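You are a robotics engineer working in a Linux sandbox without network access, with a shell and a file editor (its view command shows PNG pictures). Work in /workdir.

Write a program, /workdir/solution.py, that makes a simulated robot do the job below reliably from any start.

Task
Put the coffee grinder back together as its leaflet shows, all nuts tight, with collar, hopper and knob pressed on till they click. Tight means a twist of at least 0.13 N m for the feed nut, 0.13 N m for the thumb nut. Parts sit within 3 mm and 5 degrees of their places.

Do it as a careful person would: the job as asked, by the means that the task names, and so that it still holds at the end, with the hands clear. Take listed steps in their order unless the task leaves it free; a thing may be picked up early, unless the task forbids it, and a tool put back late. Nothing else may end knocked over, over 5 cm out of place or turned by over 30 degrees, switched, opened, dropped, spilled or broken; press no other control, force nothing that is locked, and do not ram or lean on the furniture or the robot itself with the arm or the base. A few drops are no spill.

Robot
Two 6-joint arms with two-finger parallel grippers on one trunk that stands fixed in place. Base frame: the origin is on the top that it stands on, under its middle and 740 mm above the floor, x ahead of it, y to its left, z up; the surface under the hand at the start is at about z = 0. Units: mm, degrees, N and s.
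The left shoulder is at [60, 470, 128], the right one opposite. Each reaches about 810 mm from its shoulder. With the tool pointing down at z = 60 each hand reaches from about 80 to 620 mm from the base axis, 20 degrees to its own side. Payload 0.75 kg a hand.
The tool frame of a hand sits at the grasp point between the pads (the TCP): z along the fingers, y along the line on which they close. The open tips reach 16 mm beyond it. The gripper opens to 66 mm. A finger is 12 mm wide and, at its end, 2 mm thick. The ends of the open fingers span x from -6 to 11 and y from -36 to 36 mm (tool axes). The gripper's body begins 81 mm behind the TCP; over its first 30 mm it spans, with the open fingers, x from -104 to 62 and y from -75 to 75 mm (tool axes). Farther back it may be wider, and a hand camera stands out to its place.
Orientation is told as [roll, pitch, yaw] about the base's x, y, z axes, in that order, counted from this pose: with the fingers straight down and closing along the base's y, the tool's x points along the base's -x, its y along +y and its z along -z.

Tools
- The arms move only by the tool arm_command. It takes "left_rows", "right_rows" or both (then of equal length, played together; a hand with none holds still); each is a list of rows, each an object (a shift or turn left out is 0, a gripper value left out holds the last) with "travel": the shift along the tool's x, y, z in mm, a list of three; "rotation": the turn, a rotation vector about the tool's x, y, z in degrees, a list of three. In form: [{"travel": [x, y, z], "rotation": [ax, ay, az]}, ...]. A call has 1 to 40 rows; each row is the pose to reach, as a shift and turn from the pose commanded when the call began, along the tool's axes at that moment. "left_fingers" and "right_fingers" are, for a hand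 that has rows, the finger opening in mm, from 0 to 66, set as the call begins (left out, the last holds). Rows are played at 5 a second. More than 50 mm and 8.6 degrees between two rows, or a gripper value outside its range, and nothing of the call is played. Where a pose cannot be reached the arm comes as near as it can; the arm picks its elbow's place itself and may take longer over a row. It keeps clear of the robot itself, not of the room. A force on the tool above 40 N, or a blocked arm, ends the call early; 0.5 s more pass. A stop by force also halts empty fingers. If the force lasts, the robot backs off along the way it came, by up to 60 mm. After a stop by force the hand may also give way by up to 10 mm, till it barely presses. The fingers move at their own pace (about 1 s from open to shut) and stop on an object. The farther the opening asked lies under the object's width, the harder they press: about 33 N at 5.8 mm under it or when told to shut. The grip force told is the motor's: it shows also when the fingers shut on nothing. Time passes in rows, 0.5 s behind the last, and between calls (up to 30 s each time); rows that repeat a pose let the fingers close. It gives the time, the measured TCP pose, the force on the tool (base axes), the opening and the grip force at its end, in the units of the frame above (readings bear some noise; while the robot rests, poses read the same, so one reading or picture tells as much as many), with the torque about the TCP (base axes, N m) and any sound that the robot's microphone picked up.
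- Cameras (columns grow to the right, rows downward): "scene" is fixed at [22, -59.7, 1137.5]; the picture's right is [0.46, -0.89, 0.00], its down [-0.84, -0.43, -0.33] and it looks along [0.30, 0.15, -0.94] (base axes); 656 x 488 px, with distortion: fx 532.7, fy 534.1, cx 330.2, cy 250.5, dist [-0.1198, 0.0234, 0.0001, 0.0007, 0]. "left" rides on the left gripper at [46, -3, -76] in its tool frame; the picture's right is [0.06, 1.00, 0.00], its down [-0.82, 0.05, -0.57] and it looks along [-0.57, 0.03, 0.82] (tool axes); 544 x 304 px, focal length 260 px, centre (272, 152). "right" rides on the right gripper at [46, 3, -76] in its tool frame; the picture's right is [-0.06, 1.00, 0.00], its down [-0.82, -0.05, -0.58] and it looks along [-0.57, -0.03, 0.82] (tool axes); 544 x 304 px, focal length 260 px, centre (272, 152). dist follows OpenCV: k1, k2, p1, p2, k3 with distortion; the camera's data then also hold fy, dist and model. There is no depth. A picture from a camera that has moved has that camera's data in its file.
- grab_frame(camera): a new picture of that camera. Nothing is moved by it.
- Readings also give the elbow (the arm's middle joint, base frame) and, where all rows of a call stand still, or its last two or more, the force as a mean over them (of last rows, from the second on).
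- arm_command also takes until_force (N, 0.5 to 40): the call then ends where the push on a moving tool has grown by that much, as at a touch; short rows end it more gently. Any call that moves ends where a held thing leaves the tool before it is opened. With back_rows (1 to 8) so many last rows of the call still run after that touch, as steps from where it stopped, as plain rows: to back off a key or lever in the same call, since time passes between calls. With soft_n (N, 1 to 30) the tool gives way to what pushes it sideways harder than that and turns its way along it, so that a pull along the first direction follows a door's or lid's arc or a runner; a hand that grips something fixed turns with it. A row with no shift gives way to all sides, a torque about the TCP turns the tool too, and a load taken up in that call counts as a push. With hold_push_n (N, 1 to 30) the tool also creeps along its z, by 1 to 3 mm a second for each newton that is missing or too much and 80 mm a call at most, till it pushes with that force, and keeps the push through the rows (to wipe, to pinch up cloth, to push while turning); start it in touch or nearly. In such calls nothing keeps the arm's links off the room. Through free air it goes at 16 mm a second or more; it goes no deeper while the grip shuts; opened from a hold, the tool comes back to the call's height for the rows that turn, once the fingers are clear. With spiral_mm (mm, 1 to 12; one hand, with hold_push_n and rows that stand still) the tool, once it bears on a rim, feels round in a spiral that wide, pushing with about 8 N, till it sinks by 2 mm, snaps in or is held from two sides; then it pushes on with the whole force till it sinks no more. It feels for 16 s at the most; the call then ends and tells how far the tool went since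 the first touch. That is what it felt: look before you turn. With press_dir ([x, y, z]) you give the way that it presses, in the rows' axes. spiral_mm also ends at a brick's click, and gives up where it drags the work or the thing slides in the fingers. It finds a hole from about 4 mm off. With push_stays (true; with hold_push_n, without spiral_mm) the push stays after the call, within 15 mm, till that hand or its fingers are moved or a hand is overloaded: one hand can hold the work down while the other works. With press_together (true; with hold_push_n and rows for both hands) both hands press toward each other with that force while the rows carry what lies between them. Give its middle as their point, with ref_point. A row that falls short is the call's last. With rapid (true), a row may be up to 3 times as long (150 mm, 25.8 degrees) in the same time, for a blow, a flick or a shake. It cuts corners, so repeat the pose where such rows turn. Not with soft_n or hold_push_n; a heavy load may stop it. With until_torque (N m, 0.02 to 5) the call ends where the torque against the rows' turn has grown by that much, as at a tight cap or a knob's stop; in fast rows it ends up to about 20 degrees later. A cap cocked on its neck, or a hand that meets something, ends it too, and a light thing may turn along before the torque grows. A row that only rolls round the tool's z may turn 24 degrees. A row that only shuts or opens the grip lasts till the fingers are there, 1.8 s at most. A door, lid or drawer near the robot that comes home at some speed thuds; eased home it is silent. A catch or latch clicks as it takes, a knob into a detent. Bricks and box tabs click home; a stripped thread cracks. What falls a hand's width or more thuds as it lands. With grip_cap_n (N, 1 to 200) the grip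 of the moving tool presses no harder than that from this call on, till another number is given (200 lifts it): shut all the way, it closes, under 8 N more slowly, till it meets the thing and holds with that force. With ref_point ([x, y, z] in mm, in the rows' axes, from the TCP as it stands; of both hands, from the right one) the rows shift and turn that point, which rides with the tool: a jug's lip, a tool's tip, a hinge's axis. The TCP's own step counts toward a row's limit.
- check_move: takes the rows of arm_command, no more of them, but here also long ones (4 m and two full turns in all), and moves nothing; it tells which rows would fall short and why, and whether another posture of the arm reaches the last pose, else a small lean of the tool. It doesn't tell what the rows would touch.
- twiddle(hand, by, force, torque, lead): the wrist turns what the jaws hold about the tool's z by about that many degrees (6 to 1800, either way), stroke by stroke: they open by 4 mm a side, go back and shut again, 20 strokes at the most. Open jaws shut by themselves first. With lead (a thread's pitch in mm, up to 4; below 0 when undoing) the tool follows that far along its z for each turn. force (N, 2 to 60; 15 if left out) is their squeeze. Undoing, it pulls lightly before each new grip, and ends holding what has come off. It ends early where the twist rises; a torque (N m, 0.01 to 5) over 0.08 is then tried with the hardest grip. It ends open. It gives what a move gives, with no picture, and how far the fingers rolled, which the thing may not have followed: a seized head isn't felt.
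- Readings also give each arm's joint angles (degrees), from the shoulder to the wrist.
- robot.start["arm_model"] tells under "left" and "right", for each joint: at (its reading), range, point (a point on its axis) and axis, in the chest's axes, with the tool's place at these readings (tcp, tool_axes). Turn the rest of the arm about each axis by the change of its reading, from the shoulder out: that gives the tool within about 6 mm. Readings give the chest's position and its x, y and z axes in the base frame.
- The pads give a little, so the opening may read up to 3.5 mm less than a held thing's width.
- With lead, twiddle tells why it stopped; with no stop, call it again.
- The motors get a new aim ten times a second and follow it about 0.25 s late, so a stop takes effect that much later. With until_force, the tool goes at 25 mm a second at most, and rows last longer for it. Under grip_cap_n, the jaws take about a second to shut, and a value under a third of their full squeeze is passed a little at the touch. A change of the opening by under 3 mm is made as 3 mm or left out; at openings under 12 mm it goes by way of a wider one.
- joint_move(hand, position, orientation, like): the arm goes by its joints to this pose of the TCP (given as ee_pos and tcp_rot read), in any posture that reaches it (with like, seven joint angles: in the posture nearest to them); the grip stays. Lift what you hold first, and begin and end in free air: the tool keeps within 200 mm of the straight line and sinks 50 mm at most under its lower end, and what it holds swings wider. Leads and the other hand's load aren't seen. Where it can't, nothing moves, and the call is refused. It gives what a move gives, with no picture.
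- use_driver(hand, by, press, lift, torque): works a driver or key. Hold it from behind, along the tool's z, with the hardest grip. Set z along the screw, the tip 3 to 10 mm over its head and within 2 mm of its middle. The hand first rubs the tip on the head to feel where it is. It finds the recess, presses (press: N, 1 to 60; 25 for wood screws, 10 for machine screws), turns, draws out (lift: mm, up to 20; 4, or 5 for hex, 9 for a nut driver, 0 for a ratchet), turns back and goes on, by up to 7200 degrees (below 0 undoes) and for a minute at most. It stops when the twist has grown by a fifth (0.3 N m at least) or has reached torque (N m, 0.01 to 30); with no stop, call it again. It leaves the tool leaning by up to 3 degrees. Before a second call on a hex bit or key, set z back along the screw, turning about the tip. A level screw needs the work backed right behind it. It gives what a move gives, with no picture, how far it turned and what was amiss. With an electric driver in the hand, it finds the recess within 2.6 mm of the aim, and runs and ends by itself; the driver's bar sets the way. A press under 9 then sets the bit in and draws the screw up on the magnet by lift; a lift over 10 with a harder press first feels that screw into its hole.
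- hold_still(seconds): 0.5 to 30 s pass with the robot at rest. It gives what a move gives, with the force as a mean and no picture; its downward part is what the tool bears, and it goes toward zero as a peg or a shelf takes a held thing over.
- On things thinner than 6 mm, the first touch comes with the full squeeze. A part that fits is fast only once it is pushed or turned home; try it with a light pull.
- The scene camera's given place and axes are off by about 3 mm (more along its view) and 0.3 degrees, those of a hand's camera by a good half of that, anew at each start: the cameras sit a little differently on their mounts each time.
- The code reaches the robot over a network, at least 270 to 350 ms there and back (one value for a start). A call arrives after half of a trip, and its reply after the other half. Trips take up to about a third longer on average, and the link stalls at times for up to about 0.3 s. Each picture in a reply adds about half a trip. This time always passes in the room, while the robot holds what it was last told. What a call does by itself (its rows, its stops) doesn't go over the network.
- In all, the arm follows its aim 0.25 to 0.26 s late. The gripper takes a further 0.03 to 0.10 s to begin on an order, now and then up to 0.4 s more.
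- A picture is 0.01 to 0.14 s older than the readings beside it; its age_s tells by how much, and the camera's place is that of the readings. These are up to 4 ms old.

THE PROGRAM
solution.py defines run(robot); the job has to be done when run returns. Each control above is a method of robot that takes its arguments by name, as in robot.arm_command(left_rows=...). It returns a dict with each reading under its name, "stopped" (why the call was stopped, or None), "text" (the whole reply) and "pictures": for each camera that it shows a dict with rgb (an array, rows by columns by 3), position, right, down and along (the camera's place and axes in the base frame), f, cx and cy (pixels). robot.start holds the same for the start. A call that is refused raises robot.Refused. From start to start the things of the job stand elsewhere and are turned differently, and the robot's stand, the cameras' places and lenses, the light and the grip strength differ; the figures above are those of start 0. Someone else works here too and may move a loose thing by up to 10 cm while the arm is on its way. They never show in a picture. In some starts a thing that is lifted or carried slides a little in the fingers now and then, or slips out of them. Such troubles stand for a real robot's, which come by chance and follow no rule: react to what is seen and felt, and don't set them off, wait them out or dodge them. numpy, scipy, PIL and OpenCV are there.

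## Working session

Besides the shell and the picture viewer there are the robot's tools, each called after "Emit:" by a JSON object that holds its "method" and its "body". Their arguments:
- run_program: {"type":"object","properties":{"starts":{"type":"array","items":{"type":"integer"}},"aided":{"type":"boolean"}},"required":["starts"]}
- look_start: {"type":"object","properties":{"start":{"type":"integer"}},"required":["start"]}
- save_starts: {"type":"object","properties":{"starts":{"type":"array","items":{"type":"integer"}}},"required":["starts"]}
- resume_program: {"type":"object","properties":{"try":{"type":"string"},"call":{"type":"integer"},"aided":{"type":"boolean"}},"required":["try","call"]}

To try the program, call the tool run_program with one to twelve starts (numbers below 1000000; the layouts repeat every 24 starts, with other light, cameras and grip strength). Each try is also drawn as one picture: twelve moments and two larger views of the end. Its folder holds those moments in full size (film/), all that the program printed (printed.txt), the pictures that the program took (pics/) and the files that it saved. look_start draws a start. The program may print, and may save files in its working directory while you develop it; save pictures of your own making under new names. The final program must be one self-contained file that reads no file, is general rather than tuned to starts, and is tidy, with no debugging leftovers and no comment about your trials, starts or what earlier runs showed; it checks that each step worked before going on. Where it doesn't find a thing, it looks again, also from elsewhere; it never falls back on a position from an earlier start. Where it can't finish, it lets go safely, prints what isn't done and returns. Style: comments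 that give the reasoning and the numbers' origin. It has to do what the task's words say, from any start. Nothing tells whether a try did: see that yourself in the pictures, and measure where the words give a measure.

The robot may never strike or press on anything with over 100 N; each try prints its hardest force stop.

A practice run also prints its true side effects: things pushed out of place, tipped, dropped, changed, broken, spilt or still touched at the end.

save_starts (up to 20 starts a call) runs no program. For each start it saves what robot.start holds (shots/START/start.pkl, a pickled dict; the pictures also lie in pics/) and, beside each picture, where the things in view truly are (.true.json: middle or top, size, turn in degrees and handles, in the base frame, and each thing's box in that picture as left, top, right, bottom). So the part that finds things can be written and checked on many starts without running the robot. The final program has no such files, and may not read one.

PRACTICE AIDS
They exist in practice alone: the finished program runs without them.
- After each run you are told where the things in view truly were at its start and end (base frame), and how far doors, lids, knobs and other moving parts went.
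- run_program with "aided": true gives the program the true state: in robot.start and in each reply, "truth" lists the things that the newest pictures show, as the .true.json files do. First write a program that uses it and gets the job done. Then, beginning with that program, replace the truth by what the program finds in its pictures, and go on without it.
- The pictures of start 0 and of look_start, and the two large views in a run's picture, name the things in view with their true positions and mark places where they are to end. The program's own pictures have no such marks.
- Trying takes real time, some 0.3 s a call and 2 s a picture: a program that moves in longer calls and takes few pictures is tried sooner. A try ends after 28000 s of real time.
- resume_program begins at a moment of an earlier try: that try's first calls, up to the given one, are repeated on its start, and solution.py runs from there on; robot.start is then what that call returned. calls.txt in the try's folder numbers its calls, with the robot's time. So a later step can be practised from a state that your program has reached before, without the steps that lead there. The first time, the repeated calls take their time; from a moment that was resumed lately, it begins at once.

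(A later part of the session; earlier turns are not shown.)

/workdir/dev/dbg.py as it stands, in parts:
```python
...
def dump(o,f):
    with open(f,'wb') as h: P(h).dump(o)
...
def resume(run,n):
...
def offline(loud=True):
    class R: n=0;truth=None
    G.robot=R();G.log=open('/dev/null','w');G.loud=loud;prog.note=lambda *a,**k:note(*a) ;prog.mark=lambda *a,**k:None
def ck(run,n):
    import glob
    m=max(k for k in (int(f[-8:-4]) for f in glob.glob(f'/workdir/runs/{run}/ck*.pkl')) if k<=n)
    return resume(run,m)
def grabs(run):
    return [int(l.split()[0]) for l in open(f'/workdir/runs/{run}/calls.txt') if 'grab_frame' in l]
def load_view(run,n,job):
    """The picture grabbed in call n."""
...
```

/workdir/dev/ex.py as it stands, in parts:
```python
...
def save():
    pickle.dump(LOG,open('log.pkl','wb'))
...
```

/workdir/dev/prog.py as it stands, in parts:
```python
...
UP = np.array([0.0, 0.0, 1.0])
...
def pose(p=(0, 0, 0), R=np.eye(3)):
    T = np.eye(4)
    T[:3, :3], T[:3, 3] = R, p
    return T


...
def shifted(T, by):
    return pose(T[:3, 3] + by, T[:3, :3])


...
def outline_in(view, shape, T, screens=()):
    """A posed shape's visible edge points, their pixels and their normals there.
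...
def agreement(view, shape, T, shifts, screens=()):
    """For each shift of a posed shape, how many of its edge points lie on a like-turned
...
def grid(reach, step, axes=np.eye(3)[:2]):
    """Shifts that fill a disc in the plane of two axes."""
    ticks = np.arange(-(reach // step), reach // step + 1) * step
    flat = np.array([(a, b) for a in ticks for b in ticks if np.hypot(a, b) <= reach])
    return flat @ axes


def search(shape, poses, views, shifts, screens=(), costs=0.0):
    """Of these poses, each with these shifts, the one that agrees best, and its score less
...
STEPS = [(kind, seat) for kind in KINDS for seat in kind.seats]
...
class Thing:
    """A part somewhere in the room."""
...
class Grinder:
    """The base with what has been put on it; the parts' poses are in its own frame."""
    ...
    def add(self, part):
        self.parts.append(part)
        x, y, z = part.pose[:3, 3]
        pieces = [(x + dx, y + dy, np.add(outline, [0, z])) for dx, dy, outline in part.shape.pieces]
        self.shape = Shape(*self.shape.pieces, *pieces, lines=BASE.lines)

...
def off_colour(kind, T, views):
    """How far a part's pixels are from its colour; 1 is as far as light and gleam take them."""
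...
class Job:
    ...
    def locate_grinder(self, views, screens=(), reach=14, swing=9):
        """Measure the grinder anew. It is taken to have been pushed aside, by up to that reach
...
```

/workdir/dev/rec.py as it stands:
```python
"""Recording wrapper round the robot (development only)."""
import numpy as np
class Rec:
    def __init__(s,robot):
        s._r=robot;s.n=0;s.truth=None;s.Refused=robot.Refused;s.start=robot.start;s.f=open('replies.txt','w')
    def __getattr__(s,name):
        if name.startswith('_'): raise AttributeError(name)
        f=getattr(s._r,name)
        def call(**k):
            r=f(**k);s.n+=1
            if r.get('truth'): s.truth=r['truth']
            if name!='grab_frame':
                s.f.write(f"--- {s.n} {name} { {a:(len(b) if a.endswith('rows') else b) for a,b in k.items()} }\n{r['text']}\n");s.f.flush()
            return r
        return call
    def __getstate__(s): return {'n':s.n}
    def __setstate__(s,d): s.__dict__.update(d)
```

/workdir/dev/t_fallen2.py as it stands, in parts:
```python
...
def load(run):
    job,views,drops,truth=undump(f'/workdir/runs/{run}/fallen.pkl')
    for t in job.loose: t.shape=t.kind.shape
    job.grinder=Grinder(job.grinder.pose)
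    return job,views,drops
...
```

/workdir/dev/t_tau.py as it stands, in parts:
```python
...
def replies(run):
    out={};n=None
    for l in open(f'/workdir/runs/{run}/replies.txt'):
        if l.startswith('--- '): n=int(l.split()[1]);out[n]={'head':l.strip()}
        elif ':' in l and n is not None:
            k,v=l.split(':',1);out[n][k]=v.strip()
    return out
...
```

View /workdir/runs/044_start1/film.png

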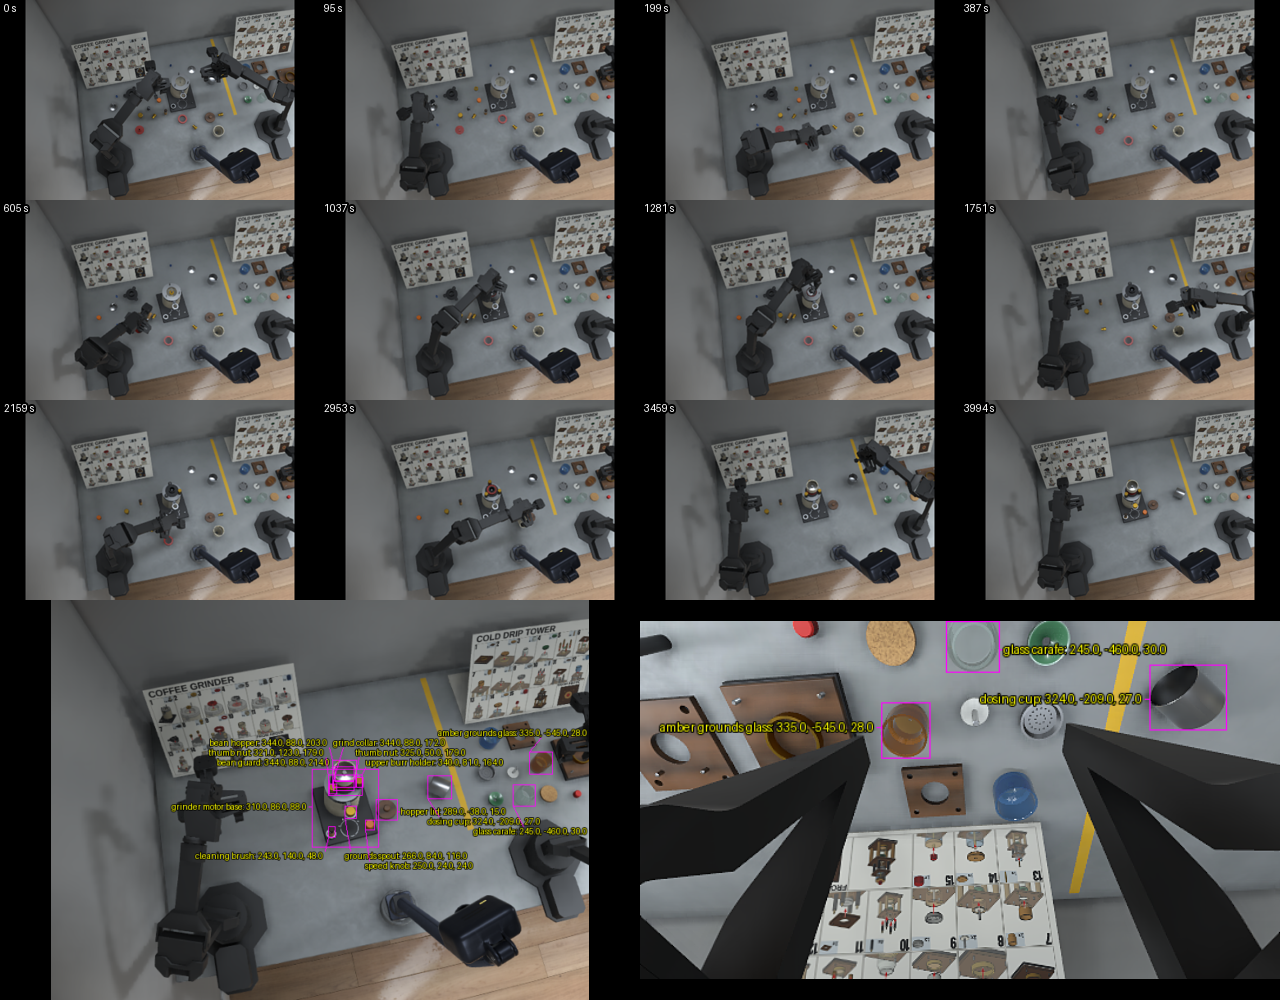

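```bash
cd /workdir && for s in 19 2; do echo == $s; grep -nE "DROP|examine|MISHAP|gone|stage|locate|shut|fetch" runs/044_start$s/log.txt | tail -34; ls runs/044_start$s/*examine*; done
```

```text
== 19
3:64 stage knob left 18.70 30 0 25.60 [190.0 240.0 0.0] 0
4:67 locate knob 0.63 0.70 [-0.3 0.3 0.1] 0.51 TRUE [50.3 -108.3 -5.6] tilt 0
5:74 shut 24.80 25.60 [0.5 1.0 2.8]
7:79 DROP knob [444.3 203.4 142.3]
8:79 MISHAP dropped knob
11:155 examine knob [420.6 220.4 10.2] 4 0.60 [420.3 222.2 12.5] 90.64
14:155 stage knob left 8.63 120.35 -36 25.60 [190.0 240.0 0.0] 0
15:157 locate knob 0.53 0.79 [0.4 -0.0 0.1] 0.37 TRUE [-24.7 92.8 4.4] tilt 0
16:164 shut 24.80 25.60 [-1.1 -0.5 1.4]
32:196 fetch thrust washer left 1.86 1.62 285 0 -0.76 -32.68
33:198 locate thrust washer 0.67 0.73 [-0.3 0.7 -0.0] 1.14 TRUE [-3.0 -2.8 0.0] tilt 0
34:204 shut 23.80 25.40 [0.2 -0.4 -0.1]
36:206 MARK fetched
37:209 DROP thrust washer [490.8 95.7 97.9]
38:209 MISHAP dropped thrust washer
43:289 examine thrust washer [475.9 113.7 10.9] 1 0.46 [475.9 113.7 11.8] 38.34
45:289 MISHAP no hand can bring the thrust washer nearer
48:354 MISHAP no hand can bring the thrust washer nearer
51:426 MISHAP no hand can bring the thrust washer nearer
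54:496 MISHAP no hand can bring the thrust washer nearer
57:564 MISHAP no hand can bring the thrust washer nearer
60:637 MISHAP no hand can bring the thrust washer nearer
63:703 MISHAP no hand can bring the thrust washer nearer
runs/044_start19/n0155_examine.jpg
runs/044_start19/n0289_examine.jpg
== 2
2582:1160 examine knob [332.5 -275.6 12.4] 4 0.13 [345.3 -275.1 12.3] 90.24
2583:1168 examine knob [564.5 -275.6 12.5] 4 0.08 [581.6 -275.5 13.2] 88.74
2585:1168 stage lower burr left 4.33 2.62 12 48 [88.7 229.5 8.4] 20
2586:1171 locate lower burr 0.39 0.24 [-1.5 -5.3 -0.0] 1.41 TRUE [-32.8 29.0 -26.1] tilt 90
2587:1171 MISHAP the lower burr is not where it was
3061:1251 examine knob [378.7 -44.1 42.7] 4 0.11 [370.3 -26.2 53.8] 90.40
3062:1260 examine knob [314.4 -277.6 11.9] 4 0.15 [331.9 -275.0 12.4] 90.18
3063:1268 examine knob [330.2 -277.8 11.9] 4 0.13 [348.1 -275.2 12.4] 89.83
3064:1276 examine knob [369.2 -277.9 12.0] 4 0.11 [375.2 -276.5 12.0] 91.96
3065:1284 examine knob [381.7 -50.5 50.7] 4 0.17 [379.2 -38.4 51.1] 179.80
3066:1293 examine knob [562.7 -275.0 13.1] 4 0.09 [577.8 -275.3 13.2] 88.47
3067:1301 examine knob [547.9 -274.8 13.1] 4 0.09 [564.8 -275.1 13.2] 88.57
3068:1309 examine knob [521.3 -274.7 13.1] 4 0.10 [531.6 -274.8 13.1] 88.55
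3069:1313 examine knob [684.9 -274.8 12.7] 2 0.19 [671.3 -264.4 14.4] 127.35
3070:1321 examine knob [501.5 -274.5 13.1] 4 0.12 [515.8 -274.9 13.3] 87.91
3072:1321 stage lower burr left 4.40 2.62 12 48 [88.7 229.5 8.4] 20
3073:1324 locate lower burr 0.37 0.23 [-1.6 -2.6 -0.0] 1.53 TRUE [-32.6 26.2 -26.2] tilt 90
3074:1324 MISHAP the lower burr is not where it was
3076:1398 gone lower burr 0.32
3080:1412 examine lower burr [283.4 173.2 35.7] 4 0.45 [278.9 186.9 35.5] 68.98
3565:1421 examine knob [509.0 -278.1 12.1] 4 0.12 [516.1 -274.7 13.3] 87.88
3566:1429 examine knob [492.4 -278.0 12.1] 4 0.12 [501.9 -274.9 13.3] 87.70
3567:1437 examine knob [472.3 -277.9 12.1] 4 0.13 [488.6 -274.6 13.4] 87.57
3568:1445 examine knob [442.1 -277.7 12.2] 4 0.14 [455.6 -275.0 13.1] 88.00
3569:1453 examine knob [381.1 -42.1 46.0] 4 0.19 [379.1 -38.2 51.1] 179.79
3570:1462 examine knob [427.9 -277.6 12.1] 4 0.14 [445.5 -275.0 13.2] 88.00
3571:1470 examine knob [240.2 -276.4 12.2] 4 0.22 [255.7 -276.0 12.9] 89.59
3572:1478 examine knob [409.2 -277.5 12.0] 4 0.15 [421.0 -274.8 13.2] 88.18
3573:1486 examine knob [232.9 -84.5 30.7] 4 0.16 [229.1 -79.7 29.0] 90.30
3574:1496 examine knob [601.9 -278.0 12.2] 4 0.11 [617.9 -278.2 12.6] 89.91
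3576:1496 stage lower burr left 5.89 2.84 12 48 [88.7 229.5 8.2] 20
3577:1499 locate lower burr 0.45 0.28 [-2.6 5.7 0.0] 2.00 TRUE [-29.4 -10.6 -25.5] tilt 90
3578:1502 shut 0.00 48 [1.3 1.3 2.0]
3579:1505 MISHAP the fingers did not close on the lower burr
runs/044_start2/n0151_examine.jpg
runs/044_start2/n0229_examine.jpg
runs/044_start2/n0389_examine.jpg
runs/044_start2/n0397_examine.jpg
runs/044_start2/n0406_examine.jpg
runs/044_start2/n0416_examine.jpg
runs/044_start2/n0424_examine.jpg
runs/044_start2/n0433_examine.jpg
runs/044_start2/n0441_examine.jpg
runs/044_start2/n0445_examine.jpg
runs/044_start2/n0453_examine.jpg
runs/044_start2/n0459_examine.jpg
runs/044_start2/n0467_examine.jpg
runs/044_start2/n0476_examine.jpg
runs/044_start2/n0484_examine.jpg
runs/044_start2/n0578_examine.jpg
runs/044_start2/n0587_examine.jpg
runs/044_start2/n0595_examine.jpg
runs/044_start2/n0603_examine.jpg
runs/044_start2/n0611_examine.jpg
runs/044_start2/n0619_examine.jpg
runs/044_start2/n0627_examine.jpg
runs/044_start2/n0635_examine.jpg
runs/044_start2/n0643_examine.jpg
runs/044_start2/n0652_examine.jpg
runs/044_start2/n0658_examine.jpg
runs/044_start2/n0757_examine.jpg
runs/044_start2/n0765_examine.jpg
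runs/044_start2/n0773_examine.jpg
runs/044_start2/n0782_examine.jpg
runs/044_start2/n0790_examine.jpg
runs/044_start2/n0794_examine.jpg
runs/044_start2/n0802_examine.jpg
runs/044_start2/n0810_examine.jpg
runs/044_start2/n0818_examine.jpg
runs/044_start2/n0827_examine.jpg
runs/044_start2/n0910_examine.jpg
runs/044_start2/n0917_examine.jpg
runs/044_start2/n0926_examine.jpg
runs/044_start2/n0936_examine.jpg
runs/044_start2/n0942_examine.jpg
runs/044_start2/n0950_examine.jpg
runs/044_start2/n0958_examine.jpg
runs/044_start2/n0967_examine.jpg
runs/044_start2/n0975_examine.jpg
runs/044_start2/n0983_examine.jpg
runs/044_start2/n0991_examine.jpg
runs/044_start2/n1084_examine.jpg
runs/044_start2/n1093_examine.jpg
runs/044_start2/n1101_examine.jpg
runs/044_start2/n1109_examine.jpg
runs/044_start2/n1118_examine.jpg
runs/044_start2/n1126_examine.jpg
runs/044_start2/n1135_examine.jpg
runs/044_start2/n1143_examine.jpg
runs/044_start2/n1152_examine.jpg
runs/044_start2/n1160_examine.jpg
runs/044_start2/n1168_examine.jpg
runs/044_start2/n1251_examine.jpg
runs/044_start2/n1260_examine.jpg
runs/044_start2/n1268_examine.jpg
runs/044_start2/n1276_examine.jpg
runs/044_start2/n1284_examine.jpg
runs/044_start2/n1293_examine.jpg
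runs/044_start2/n1301_examine.jpg
runs/044_start2/n1309_examine.jpg
runs/044_start2/n1313_examine.jpg
runs/044_start2/n1321_examine.jpg
runs/044_start2/n1412_examine.jpg
runs/044_start2/n1421_examine.jpg
runs/044_start2/n1429_examine.jpg
runs/044_start2/n1437_examine.jpg
runs/044_start2/n1445_examine.jpg
runs/044_start2/n1453_examine.jpg
runs/044_start2/n1462_examine.jpg
runs/044_start2/n1470_examine.jpg
runs/044_start2/n1478_examine.jpg
runs/044_start2/n1486_examine.jpg
runs/044_start2/n1496_examine.jpg
```

```bash
cd /workdir && grep -nE "DROP|examine (lower|hopper)|MISHAP|gone|stage|locate|shut|fetch" runs/044_start2/log.txt | head -50; python - <<'E'
from PIL import Image
fs=['runs/044_start19/n0289_examine.jpg','runs/044_start2/n0229_examine.jpg','runs/044_start2/n1412_examine.jpg','runs/044_start2/n1499_locate.jpg']
W=Image.new('RGB',(1600,896))
for i,f in enumerate(fs): W.paste(Image.open(f).resize((800,448)),(i%2*800,i//2*448))
W.save('/tmp/m.png')
E
```

```text
3:64 stage hopper lid right 14.61 45 12 20 [140.0 110.0 0.0] 0
4:68 locate hopper lid 0.78 0.79 [0.0 0.1 -0.0] 1.14 TRUE [4.2 2.0 0.6] tilt 0
5:74 shut 18.30 20 [0.2 0.6 0.8]
7:79 DROP hopper lid [403.0 -14.1 116.4]
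8:79 MISHAP dropped hopper lid
14:151 examine hopper lid [439.3 4.0 14.1] 2 0.70 [439.4 4.2 14.4] 179.79
17:151 stage die spring left 18.61 30 0 11.60 [200.0 100.0 0.0] 0
18:153 locate die spring 0.62 0.75 [-0.5 -0.2 -0.0] 0.95 TRUE [2.6 1.9 0.8] tilt 0
19:156 shut 11.20 11.60 [0.7 -0.3 1.1]
25:167 stage brush right 12.58 45 24 17.80 [120.0 130.0 0.0] 0
26:170 locate brush 0.52 0.61 [-0.9 -0.9 -0.1] 0.93 TRUE [5.2 3.2 1.1] tilt 0
27:173 shut 16.50 17.80 [-1.8 -0.1 0.2]
33:183 stage thrust washer left 18.92 330 0 25.40 [430.0 530.0 0.0] 0
34:186 locate thrust washer 0.65 0.83 [-0.0 0.2 0.0] 2.31 TRUE [2.4 0.6 -0.0] tilt 0
35:190 shut 24.90 25.40 [0.5 0.2 0.1]
41:200 stage hopper lid left 0.17 195 -45 60.80 [307.6 526.5 27.1] 72
42:203 locate hopper lid 0.64 0.61 [0.3 -0.3 0.0] 0.40 TRUE [3.2 2.1 0.6] tilt 180
43:209 shut 59.40 60.80 [0.0 0.1 -0.0]
48:229 examine hopper lid [307.2 511.2 14.4] 4 0.75 [300.8 501.0 15.1] 0.28
61:250 fetch thrust washer left 1.77 1.58 15 0 9.89 -32.40
62:252 locate thrust washer 0.65 0.83 [-0.1 0.2 0.2] 2.40 TRUE [0.6 0.9 -0.2] tilt 0
63:256 shut 24.00 25.40 [0.5 0.9 1.5]
65:258 MARK fetched
80:272 fetch burr carrier left 5.71 5.71 300 0 9.93 -37.14
81:274 locate burr carrier 0.66 0.80 [0.2 0.1 0.1] 0.26 TRUE [1.5 0.1 -0.3] tilt 0
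82:277 shut 16.70 16.20 [0.8 -0.4 1.4]
84:279 MARK fetched
98:294 fetch lower burr left 0.74 0.74 330 0 9.90 3.11
99:296 locate lower burr 0.37 0.67 [0.0 0.2 0.1] 0.79 TRUE [1.1 0.1 -0.1] tilt 0
100:300 shut 47.10 48 [0.3 -0.8 0.9]
102:302 MARK fetched
103:305 DROP lower burr [331.1 328.7 107.2]
104:305 MISHAP dropped lower burr
106:375 gone knob 0.06
116:389 examine lower burr [278.8 186.0 34.6] 4 0.32 [285.2 168.9 33.4] 78.51
123:397 examine lower burr [281.2 176.9 40.1] 4 0.33 [278.0 191.6 36.9] 70.27
125:406 examine lower burr [468.2 223.3 37.7] 4 0.38 [472.0 222.6 24.0] 88.63
605:484 stage lower burr left 6.42 92.95 -36 8.00 [431.1 538.0 13.8] 35
606:487 locate lower burr 0.48 0.28 [-5.6 -0.7 0.0] 2.77 TRUE [-50.5 -45.8 115.0] tilt 0
607:490 shut 0.00 8.00 [0.6 1.5 1.5]
608:493 MISHAP the fingers did not close on the lower burr
610:564 gone lower burr 0.36
615:578 examine lower burr [469.3 226.5 37.3] 4 0.40 [471.5 232.7 24.3] 88.58
1089:658 stage lower burr left 8.56 92.99 -24 8.00 [431.1 538.0 13.8] 35
1090:661 locate lower burr 0.41 0.34 [-5.7 -2.7 0.0] 1.82 TRUE [-49.8 -54.0 114.7] tilt 0
1091:667 shut 0.00 8.00 [-0.9 0.9 1.4]
1092:670 MISHAP the fingers did not close on the lower burr
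1094:743 gone lower burr 0.19
1124:757 examine lower burr [274.2 214.4 32.3] 4 0.32 [276.7 211.1 36.8] 70.53
1127:765 examine lower burr [361.3 93.1 38.0] 4 0.40 [351.4 90.7 37.3] 88.37
```

View /tmp/m.png

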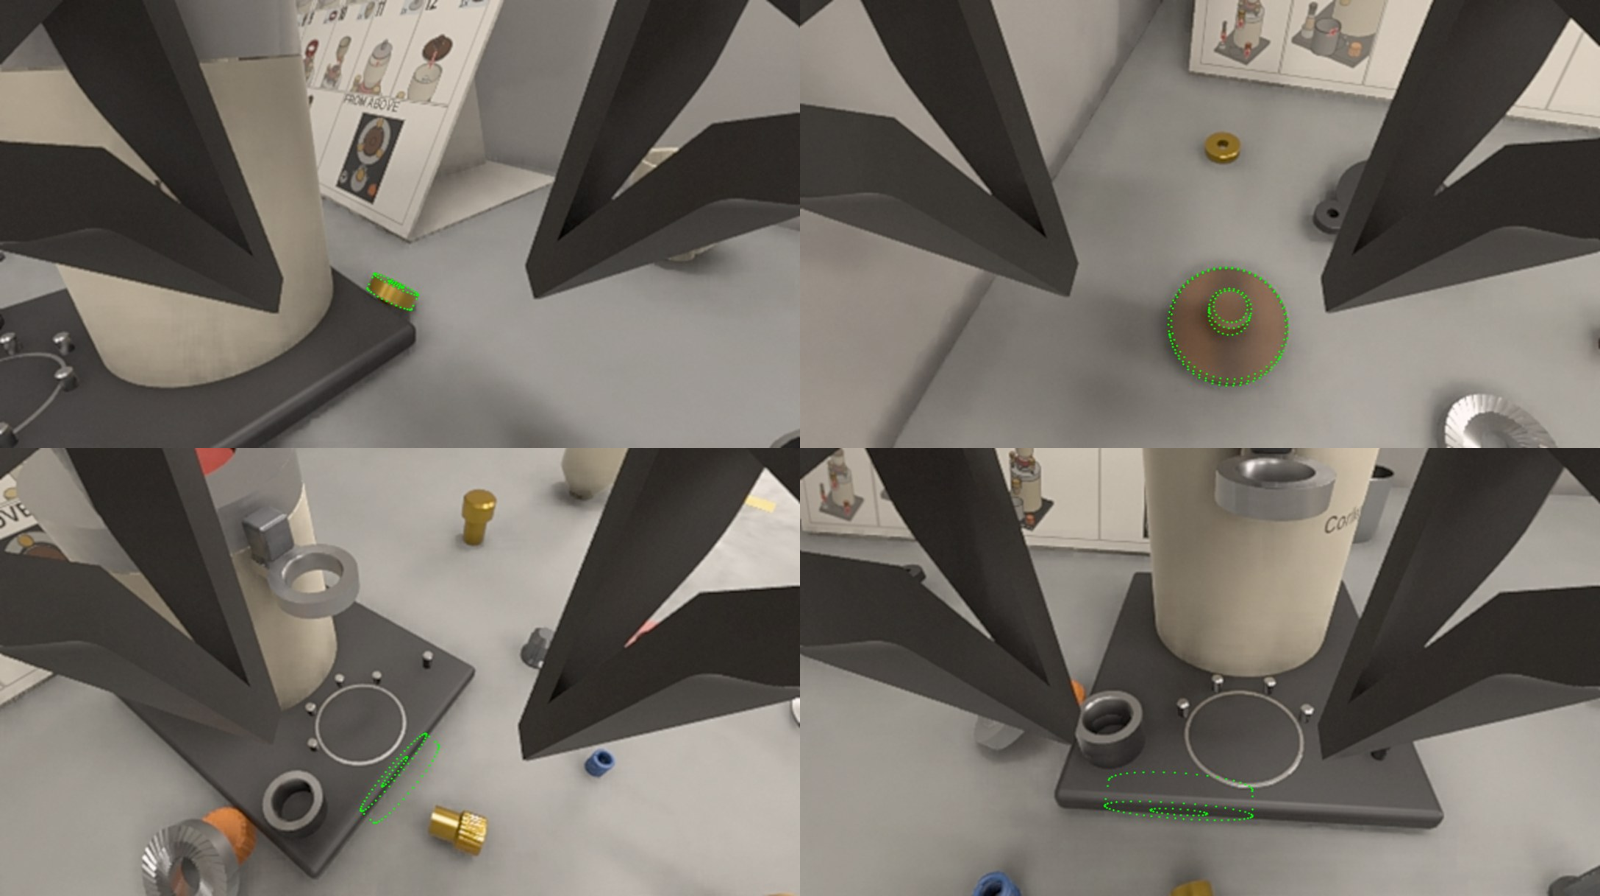

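```bash
cd /workdir && for d in runs/0[34]*; do python - "$d" <<'E'
import sys,re
d=sys.argv[1]
try: t=open(d+'/replies.txt').read().split('--- ')
except: sys.exit()
for b in t:
    if 'left the tool' in b:
        side=re.search(r'\((\w+) hand',b);side=side.group(1) if side else 'left'
        print(d,b.split('\n')[0][:30],re.search(r'stopped in row \d+',b).group(0),re.search(side+r'_ee_pos.*',b).group(0),[l for l in b.split('\n') if l.startswith('heard')])
E
done; grep -c MISHAP runs/04[01]*/log.txt; grep -h MISHAP runs/041*/log.txt | cut -d' ' -f3- | sort | uniq -c
```

```text
runs/032_start5 403 arm_command {'left_rows':  stopped in row 5 left_ee_pos: [422.2, 91.5, 100.1] []
runs/033_start11 483 arm_command {'until_torque stopped in row 15 left_ee_pos: [365.3, 113.9, 172.7] []
runs/034_start11 616 arm_command {'until_torque stopped in row 8 left_ee_pos: [404.7, 113.4, 201.9] []
runs/034_start8 404 arm_command {'left_rows':  stopped in row 5 left_ee_pos: [182.1, 86.4, 51.9] []
runs/035_start18 574 arm_command {'left_rows':  stopped in row 6 left_ee_pos: [292.2, 257.2, 154.6] []
runs/035_start8 73 arm_command {'left_rows': 2 stopped in row 9 left_ee_pos: [432.3, 381.9, 141.9] []
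runs/039_start13 122 arm_command {'left_rows':  stopped in row 4 left_ee_pos: [334.0, 266.4, 117.9] []
runs/041_start13 168 arm_command {'left_rows':  stopped in row 5 left_ee_pos: [419.0, 272.0, 108.0] []
runs/041_start14 170 arm_command {'left_rows':  stopped in row 5 left_ee_pos: [258.5, 256.1, 52.5] []
runs/041_start15 967 arm_command {'right_rows': stopped in row 6 right_ee_pos: [286.0, -187.1, 134.4] []
runs/043_start17 1148 arm_command {'left_rows': stopped in row 6 left_ee_pos: [350.5, 213.5, 179.5] []
runs/043_start17 1313 arm_command {'left_rows': stopped in row 6 left_ee_pos: [223.9, 158.9, 143.8] []
runs/043_start17 1504 arm_command {'left_rows': stopped in row 7 left_ee_pos: [383.7, 269.1, 176.5] []
runs/044_start17 1320 arm_command {'left_rows': stopped in row 1 left_ee_pos: [121.2, 54.8, 54.6] []
runs/041_start10/log.txt:0
runs/041_start12/log.txt:2
runs/041_start13/log.txt:2
runs/041_start14/log.txt:1
runs/041_start15/log.txt:4
runs/041_start16/log.txt:0
runs/041_start17/log.txt:7
runs/041_start9/log.txt:0
      3 no hand can bring the thumb nut nearer
      2 stopped in row 5 (left hand): the held thing left the tool; the commanded pose is now the measured one
      1 stopped in row 6 (right hand): the held thing left the tool; the commanded pose is now the measured one
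      1 the bean guard is not where it was
      1 the feed nut is not where it was
      7 the fingers did not close on the burr carrier
      1 the thumb nut is not where it was
```

```bash
cd /workdir && cat > dev/mk_cases.py <<'E'
"""Collect seat inspections (with empty-seat counterparts) and examine cases."""
from dbg import *
import glob,re
offline(False)
def views_at(run,n,count,job):
    g=[k for k in grabs(run) if k<=n][-count:]
    return [load_view(run,k,job) for k in g]
seat_cases=[];ex_cases=[]
for d in sorted(glob.glob('/workdir/runs/04[134]*')):
    run=d.split('/')[-1];L=open(d+'/log.txt').read().split('\n')
    for i,l in enumerate(L):
        w=l.split()
        if len(w)<3: continue
        n=int(w[0])
        if w[1]=='inspect':
            job,_=ck(run,n-1)
            kind,seat=STEPS[len(job.grinder.parts)]
            if not l.split('inspect ')[1].startswith(kind.name): continue
            prev=int(L[i-1].split()[0]);k=i-1
            while k>0 and int(L[k].split()[0])==n: k-=1
            last=int(L[k].split()[0]);g=[x for x in grabs(run) if last<x<=n]
            count=min(len(g),3) or 1
            try: after,_=resume(run,n);job.grinder.pose=after.grinder.pose
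            except FileNotFoundError: pass
            before=[x for x in L[:i] if 'MARK' in x][-1]
            seat_cases.append(dict(run=run,n=n,count=count,step=len(job.grinder.parts),line=l,before=before,pose=job.grinder.pose))
        if w[1]=='examine':
            m=re.match(r'\d+ examine (.*?) \[(.*?)\] (\d) (\S+)',l)
            ex_cases.append(dict(run=run,n=n,kind=m.group(1),point=np.array(m.group(2).split(),float),count=int(m.group(3)),score=float(m.group(4)),line=l))
pickle.dump((seat_cases,ex_cases),open('/tmp/cases.pkl','wb'))
print(len(seat_cases),len(ex_cases))
for c in seat_cases:
    if 'mishap' in c['before'] or c['count']>1: print(c['run'],c['count'],c['line'][:120],c['before'])
E
cd dev && OMP_NUM_THREADS=1 python mk_cases.py
```

```text
226 126
041_start12 3 639 inspect thumb nut 0.06 0.24 3.55 [-2.4 -0.6 2.3] 0.66 TRUE [18.4 -34.4 -22.6] tilt 0 561 MARK mishap
041_start12 3 917 inspect bean guard 0.26 0.36 3.90 [0.3 -0.7 1.4] 1.08 TRUE [0.5 1.7 -12.9] tilt 0 841 MARK mishap
041_start13 3 242 inspect lower burr 0.53 0.46 14.85 [0.1 -0.8 -2.2] 0.63 TRUE [2.2 -1.6 0.8] tilt 0 168 MARK mishap
041_start13 3 660 inspect thumb nut 0.05 0.26 3.54 [0.1 -3.8 1.9] 0.24 TRUE [-39.6 -2.1 -22.5] tilt 0 583 MARK mishap
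041_start14 3 244 inspect burr carrier 0.21 0.35 3.20 [1.2 -0.6 -0.1] 0.96 TRUE [-0.4 0.5 -10.4] tilt 0 170 MARK mishap
041_start15 3 189 inspect burr carrier 0.20 0.37 3.21 [0.9 -0.9 -0.7] 1.23 TRUE [-0.1 -1.9 -10.0] tilt 0 121 MARK mishap
041_start15 3 799 inspect thumb nut 0.02 0.24 3.56 [-0.5 -3.6 2.4] 0.48 TRUE [24.4 -38.9 -23.2] tilt 0 730 MARK mishap
041_start15 3 1039 inspect hopper 0.01 0.17 2.21 [-1.4 0.1 3.7] 0.83 TRUE [-2.3 -2.0 -34.6] tilt 0 967 MARK mishap
043_start1 3 381 inspect lower burr 0.54 0.46 15.50 [0.2 -1.4 -1.9] 0.64 TRUE [-1.8 -4.4 0.2] tilt 0 305 MARK mishap
043_start1 3 463 inspect lower burr 0.53 0.48 15.62 [0.4 -1.2 -2.1] 0.46 TRUE [-1.6 -4.4 0.4] tilt 0 391 MARK mishap
043_start1 3 674 inspect die spring 0.08 0.21 3.34 [3.2 -0.1 -1.6] 0.23 TRUE [19.4 34.8 -7.9] tilt 0 600 MARK mishap
043_start17 3 337 inspect burr carrier 0.19 0.26 3.29 [1.4 -2.1 1.3] 0.70 TRUE [-0.4 -2.7 -11.9] tilt 0 263 MARK mishap
043_start17 3 450 inspect lower burr 0.57 0.43 13.00 [0.4 -0.4 -2.2] 0.34 TRUE [-1.5 -0.9 0.4] tilt 0 383 MARK mishap
043_start17 3 654 inspect die spring 0.08 0.23 3.57 [3.2 0.1 -1.7] 0.21 TRUE [17.4 38.5 9.2] tilt 0 584 MARK mishap
043_start17 3 1108 inspect thumb nut 0.03 0.19 3.39 [3.1 -0.1 1.6] 0.35 TRUE [26.7 -32.5 -22.4] tilt 0 1037 MARK mishap
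043_start17 3 1214 inspect thumb nut 0.02 0.21 3.38 [3.0 -0.7 1.6] 0.47 TRUE [26.7 -33.3 -22.5] tilt 0 1148 MARK mishap
044_start1 3 355 inspect lower burr 0.53 0.44 15.75 [0.1 -0.9 -2.2] 0.16 TRUE [-2.2 -4.7 0.5] tilt 0 279 MARK mishap
044_start1 3 576 inspect die spring 0.08 0.25 3.39 [3.2 0.1 -1.5] 0.21 TRUE [19.7 34.4 9.3] tilt 0 504 MARK mishap
044_start1 3 834 inspect thumb nut 0.02 0.27 3.43 [3.6 -0.1 1.4] 0.34 TRUE [20.3 34.4 -21.8] tilt 0 760 MARK mishap
044_start1 3 1323 inspect hopper 0.02 0.17 2.01 [-1.0 1.0 3.9] 0.53 TRUE [-3.7 -2.7 -34.6] tilt 0 1249 MARK mishap
044_start1 3 1469 inspect bean guard 0.26 0.38 3.80 [0.3 -0.3 -0.7] 0.45 TRUE [-1.8 -3.8 -41.8] tilt 0 1396 MARK mishap
044_start1 3 1608 inspect hopper lid 0.30 0.50 1.81 [0.0 0.2 -4.6] 1.07 TRUE [-2.2 -3.2 -23.2] tilt 0 1532 MARK mishap
044_start1 3 1767 inspect dosing cup 0.43 0.52 1.44 [0.0 -0.3 -0.4] 2.08 TRUE [-12.6 55.0 6.9] tilt 0 1700 MARK mishap
044_start17 3 396 inspect lower burr 0.56 0.45 12.69 [0.2 -0.9 -2.2] 0.23 TRUE [-1.7 -1.5 0.5] tilt 0 329 MARK mishap
044_start17 3 586 inspect die spring 0.07 0.23 3.61 [3.4 0.2 -1.4] 0.19 TRUE [16.4 38.7 8.9] tilt 0 516 MARK mishap
044_start17 3 919 inspect upper burr holder 0.13 0.22 2.09 [1.1 -2.4 -0.8] 0.51 TRUE [-1.7 -2.9 -5.4] tilt 0 853 MARK mishap
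044_start17 3 1301 inspect thumb nut 0.05 0.20 3.39 [2.7 0.3 1.4] 0.31 TRUE [27.2 -31.9 -22.3] tilt 0 1225 MARK mishap
044_start17 3 1391 inspect thumb nut 0.04 0.19 3.39 [2.7 0.2 1.7] 0.45 TRUE [27.0 -32.0 -22.7] tilt 0 1320 MARK mishap
044_start17 3 1714 inspect bean guard 0.27 0.37 4.07 [-0.2 0.0 -0.9] 0.17 TRUE [-2.7 -0.2 -10.9] tilt 0 1645 MARK mishap
044_start17 3 1853 inspect hopper lid 0.30 0.50 1.86 [-0.2 -0.3 -4.2] 0.99 TRUE [-4.9 -0.1 -23.4] tilt 0 1779 MARK mishap
044_start17 3 1968 inspect knob 0.03 0.10 3.51 [0.1 0.3 2.6] 0.37 TRUE [-56.7 -12.2 -5.9] tilt 16 1905 MARK mishap
044_start17 3 2145 inspect spout 0.26 0.35 3.44 [2.7 -1.0 -1.2] 0.29 TRUE [43.4 6.9 -27.4] tilt 0 2071 MARK mishap
044_start19 3 286 inspect thrust washer 0.02 0.16 3.06 [-0.4 1.1 2.0] 0.09 TRUE [-37.8 -2.5 -43.1] tilt 0 209 MARK mishap
044_start2 3 381 inspect lower burr 0.57 0.40 16.20 [-0.1 -0.3 -2.4] 0.60 TRUE [2.8 0.7 1.0] tilt 0 305 MARK mishap
044_start2 3 570 inspect lower burr 0.59 0.40 16.14 [0.6 -0.5 -1.9] 0.51 TRUE [3.6 0.6 0.3] tilt 0 493 MARK mishap
044_start2 3 749 inspect lower burr 0.58 0.41 16.08 [-0.1 -0.2 -2.5] 0.87 TRUE [2.8 0.8 0.9] tilt 0 670 MARK mishap
044_start2 3 902 inspect lower burr 0.58 0.43 16.12 [0.5 -0.7 -1.9] 0.42 TRUE [3.6 0.5 0.3] tilt 0 829 MARK mishap
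044_start2 3 1076 inspect lower burr 0.58 0.39 16.22 [0.9 -0.5 -1.5] 0.41 TRUE [3.9 0.7 -0.1] tilt 0 1002 MARK mishap
044_start2 3 1404 inspect lower burr 0.58 0.40 15.64 [0.9 -2.8 0.4] 1.19 TRUE [4.0 -1.9 -1.9] tilt 0 1324 MARK mishap
```

```bash
cd /workdir && cat > dev/t_shows.py <<'E'
from dbg import *
import copy
offline(False)
seat_cases,_=pickle.load(open('/tmp/cases.pkl','rb'))
def without(view,items,screens=()):
    mask=np.ones_like(view.free)
    for shape,T in items:
        points,uv,normal=outline_in(view,shape,T,screens)
        half=normal[:,::-1]*[-1,1]*(3*view.f/np.linalg.norm(points-view.eye,axis=1))[:,None]
        cv2.polylines(mask,np.round(np.stack([uv-half,uv+half],1)).astype(np.int32),False,0,4)
    v=copy.copy(view);v.free=view.free*mask
    return v
def test(kind,seat,g,views):
    poses=[g.pose@shifted(seat,z*UP) for z in np.linspace(-1,kind.rest+2,4)]
    T,score=search(kind.shape,poses,views,grid(2,0.5),[g.screen])
    col=off_colour(kind,T,views)
    bare=[without(v,[g.screen]) for v in views]
    T2,s2=search(kind.shape,poses,bare,grid(2,0.5),[g.screen])
    n=sum(len(outline_in(v,kind.shape,T2,[g.screen])[0]) for v in bare)
    # hidden edges
    rest=[without(v,[(kind.shape,T)],[g.screen]) for v in views]
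    z=np.zeros((1,3));tot=cnt=0
    for v in rest:
        a,na=agreement(v,g.shape,g.pose,z);b,nb=agreement(v,g.shape,g.pose,z,[(kind.shape,T)])
        tot+=a[0]-b[0];cnt+=na-nb
    return score,col,s2,n,tot/(cnt+10),cnt
out=[]
for c in seat_cases[int(sys.argv[1])::2]:
    job,_=ck(c['run'],c['n']-1);g=job.grinder;g.pose=c['pose']
    views=[load_view(c['run'],k,job) for k in [k for k in grabs(c['run']) if k<=c['n']][-c['count']:]]
    kind,seat=STEPS[c['step']]
    neg='mishap' in c['before']
    try: job.locate_grinder(views,[(kind.shape,g.pose@seat)])
    except Failed: pass
    out.append((kind.name,'NEG' if neg else 'pos',c['run'],c['n'],*test(kind,seat,g,views)))
    if neg and c['step']:
        k2,s2=STEPS[c['step']-1];g2=Grinder(g.pose)
        for p in g.parts[:-1]: g2.add(p)
        out.append((k2.name,'posfar',c['run'],c['n'],*test(k2,s2,g2,views)))
    if not neg and c['step']<18:
        k2,s2=STEPS[c['step']+1];g.add(Thing(kind,seat))
        r=test(k2,s2,g,views)
        if r[3]>20: out.append((k2.name,'negnext',c['run'],c['n'],*r))
pickle.dump(out,open(f'/tmp/shows{sys.argv[1]}.pkl','wb'))
E
cd dev; export OMP_NUM_THREADS=1; time (python t_shows.py 0 & python t_shows.py 1; wait); cat > /tmp/rep.py <<'E'
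import pickle,numpy as np
o=sum((pickle.load(open(f'/tmp/shows{i}.pkl','rb')) for i in (0,1)),[])
for name in dict.fromkeys(r[0] for r in o):
    for lab in ('pos','posfar','NEG','negnext'):
        a=np.array([r[4:] for r in o if r[0]==name and r[1]==lab])
        if len(a): print(f'{name:18}{lab:8}{len(a):3} score {a[:,0].min():.2f}-{a[:,0].max():.2f} col {a[:,1].min():.1f}-{a[:,1].max():.1f} bare {a[:,2].min():.2f}-{a[:,2].max():.2f} n {a[:,3].min():.0f} hidden {a[:,4].min():.2f}-{a[:,4].max():.2f} n {a[:,5].min():.0f} diff {(a[:,2]-a[:,4]).min():.2f}-{(a[:,2]-a[:,4]).max():.2f}')
E
python /tmp/rep.py
```

```text
thrust washer     pos      13 score 0.50-0.60 col 0.8-2.7 bare 0.54-0.61 n 31 hidden -0.08-0.15 n 0 diff 0.42-0.62
thrust washer     posfar    3 score 0.60-0.63 col 1.0-1.2 bare 0.67-0.71 n 141 hidden -0.02-0.02 n 0 diff 0.68-0.71
thrust washer     NEG       1 score 0.02-0.02 col 3.0-3.0 bare -0.00--0.00 n 141 hidden 0.20-0.20 n 32 diff -0.20--0.20
burr carrier      pos      12 score 0.40-0.49 col 0.4-1.2 bare 0.39-0.51 n 48 hidden 0.05-0.24 n 35 diff 0.22-0.36
burr carrier      posfar   12 score 0.47-0.51 col 0.6-1.1 bare 0.42-0.47 n 119 hidden 0.15-0.18 n 103 diff 0.26-0.31
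burr carrier      NEG       3 score 0.19-0.21 col 3.2-3.3 bare 0.15-0.18 n 119 hidden 0.62-0.70 n 97 diff -0.54--0.45
burr carrier      negnext  13 score 0.10-0.30 col 3.2-3.5 bare 0.11-0.29 n 45 hidden 0.46-0.60 n 35 diff -0.45--0.20
lower burr        pos      11 score 0.69-0.74 col 0.2-0.9 bare 0.64-0.73 n 8 hidden -0.17-0.13 n 6 diff 0.52-0.87
lower burr        NEG      12 score 0.53-0.59 col 12.6-16.5 bare 0.45-0.57 n 80 hidden 0.00-0.50 n 0 diff 0.03-0.57
lower burr        negnext   6 score 0.46-0.57 col 16.1-19.9 bare 0.40-0.54 n 21 hidden 0.00-0.48 n 0 diff 0.05-0.54
feed nut          pos      11 score 0.33-0.41 col 0.4-0.9 bare 0.37-0.45 n 38 hidden 0.03-0.27 n 32 diff 0.14-0.37
feed nut          posfar    4 score 0.31-0.34 col 0.6-0.9 bare 0.23-0.30 n 98 hidden -0.00-0.06 n 80 diff 0.23-0.30
feed nut          negnext  11 score 0.10-0.25 col 0.4-12.1 bare 0.03-0.22 n 39 hidden 0.37-0.60 n 37 diff -0.50--0.31
die spring        pos      32 score 0.42-0.56 col 0.2-1.5 bare 0.45-0.56 n 26 hidden -0.04-0.00 n 0 diff 0.45-0.56
die spring        posfar    1 score 0.44-0.44 col 1.3-1.3 bare 0.52-0.52 n 73 hidden 0.00-0.00 n 0 diff 0.52-0.52
die spring        NEG       4 score 0.07-0.08 col 3.3-3.6 bare 0.08-0.11 n 38 hidden 0.00-0.00 n 0 diff 0.08-0.11
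die spring        negnext   9 score 0.00-0.09 col 2.8-4.8 bare 0.04-0.10 n 22 hidden 0.00-0.17 n 0 diff -0.09-0.10
upper burr holder pos      10 score 0.57-0.67 col 0.4-1.2 bare 0.56-0.72 n 140 hidden 0.02-0.12 n 178 diff 0.45-0.68
upper burr holder posfar    1 score 0.62-0.62 col 0.6-0.6 bare 0.68-0.68 n 446 hidden 0.03-0.03 n 445 diff 0.65-0.65
upper burr holder NEG       1 score 0.13-0.13 col 2.1-2.1 bare 0.09-0.09 n 507 hidden 0.75-0.75 n 525 diff -0.67--0.67
upper burr holder negnext  10 score -0.04-0.12 col 1.3-1.8 bare -0.02-0.10 n 68 hidden 0.58-0.68 n 68 diff -0.63--0.53
thumb nut         pos      29 score 0.45-0.59 col 1.3-3.2 bare 0.37-0.57 n 14 hidden -0.11-0.08 n 32 diff 0.41-0.65
thumb nut         posfar    7 score 0.55-0.63 col 0.9-2.0 bare 0.60-0.69 n 62 hidden -0.01-0.14 n 30 diff 0.55-0.67
thumb nut         NEG       8 score 0.01-0.07 col 3.4-3.6 bare 0.03-0.07 n 61 hidden 0.37-0.55 n 51 diff -0.52--0.31
thumb nut         negnext  15 score 0.00-0.07 col 3.3-3.9 bare 0.01-0.06 n 21 hidden 0.15-0.60 n 11 diff -0.59--0.10
grind collar      pos       9 score 0.58-0.68 col 0.7-1.6 bare 0.58-0.65 n 47 hidden 0.00-0.20 n 0 diff 0.43-0.62
grind collar      posfar    2 score 0.70-0.70 col 0.5-0.6 bare 0.69-0.71 n 168 hidden 0.14-0.16 n 45 diff 0.52-0.57
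grind collar      negnext   9 score 0.12-0.19 col 3.4-4.3 bare 0.06-0.09 n 33 hidden 0.29-0.49 n 13 diff -0.42--0.20
hopper            pos       9 score 0.68-0.75 col 1.0-1.5 bare 0.69-0.77 n 121 hidden 0.03-0.10 n 127 diff 0.61-0.70
hopper            posfar    3 score 0.75-0.83 col 0.2-0.4 bare 0.77-0.83 n 285 hidden 0.01-0.06 n 346 diff 0.71-0.80
hopper            NEG       2 score 0.01-0.02 col 2.0-2.2 bare 0.02-0.05 n 396 hidden 0.78-0.79 n 480 diff -0.76--0.75
hopper            negnext   9 score 0.17-0.27 col 1.9-2.5 bare 0.13-0.22 n 124 hidden 0.68-0.75 n 222 diff -0.62--0.49
bean guard        pos       9 score 0.61-0.69 col 1.1-2.7 bare 0.48-0.63 n 22 hidden 0.05-0.20 n 85 diff 0.40-0.52
bean guard        posfar    2 score 0.65-0.67 col 1.0-1.6 bare 0.53-0.59 n 91 hidden 0.14-0.17 n 95 diff 0.39-0.42
bean guard        NEG       3 score 0.26-0.27 col 3.7-4.0 bare -0.01-0.06 n 81 hidden 0.30-0.64 n 51 diff -0.65--0.24
bean guard        negnext   9 score 0.25-0.34 col 3.9-5.2 bare 0.02-0.11 n 25 hidden 0.48-0.71 n 37 diff -0.67--0.37
hopper lid        pos       7 score 0.58-0.74 col 0.2-0.6 bare 0.54-0.77 n 63 hidden -0.02-0.06 n 60 diff 0.49-0.79
hopper lid        NEG       2 score 0.30-0.30 col 1.8-1.9 bare 0.21-0.22 n 183 hidden 0.69-0.71 n 238 diff -0.49--0.48
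hopper lid        negnext   9 score 0.12-0.22 col 1.8-1.9 bare 0.08-0.20 n 71 hidden 0.63-0.79 n 115 diff -0.60--0.50
knob              pos       9 score 0.66-0.71 col 0.1-0.9 bare 0.66-0.71 n 70 hidden -0.05-0.06 n 29 diff 0.63-0.72
knob              posfar    1 score 0.67-0.67 col 1.6-1.6 bare 0.68-0.68 n 160 hidden -0.00--0.00 n 73 diff 0.68-0.68
knob              NEG       1 score 0.03-0.03 col 3.5-3.5 bare 0.01-0.01 n 203 hidden 0.57-0.57 n 53 diff -0.56--0.56
knob              negnext   9 score 0.00-0.03 col 3.5-3.7 bare -0.02-0.02 n 53 hidden 0.24-0.46 n 11 diff -0.47--0.22
dosing cup        pos       8 score 0.74-0.85 col 1.2-2.3 bare 0.75-0.85 n 88 hidden -0.01-0.06 n 77 diff 0.69-0.84
dosing cup        NEG       1 score 0.43-0.43 col 1.4-1.4 bare 0.27-0.27 n 298 hidden 0.55-0.55 n 227 diff -0.28--0.28
dosing cup        negnext   9 score 0.30-0.61 col 1.0-2.5 bare 0.15-0.50 n 44 hidden -0.09-0.30 n 0 diff -0.13-0.50
brush             pos       9 score 0.35-0.51 col 1.4-2.1 bare 0.30-0.46 n 40 hidden -0.12-0.01 n 8 diff 0.33-0.56
brush             posfar    1 score 0.47-0.47 col 1.2-1.2 bare 0.47-0.47 n 118 hidden 0.01-0.01 n 24 diff 0.46-0.46
spout             pos       9 score 0.58-0.75 col 1.2-3.9 bare 0.54-0.73 n 30 hidden -0.02-0.19 n 32 diff 0.38-0.75
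spout             posfar    1 score 0.62-0.62 col 1.1-1.1 bare 0.65-0.65 n 182 hidden 0.06-0.06 n 114 diff 0.59-0.59
spout             NEG       1 score 0.26-0.26 col 3.4-3.4 bare 0.22-0.22 n 89 hidden 0.65-0.65 n 73 diff -0.43--0.43
real	2m6.715s
user	3m2.174s
sys	0m53.249s
```

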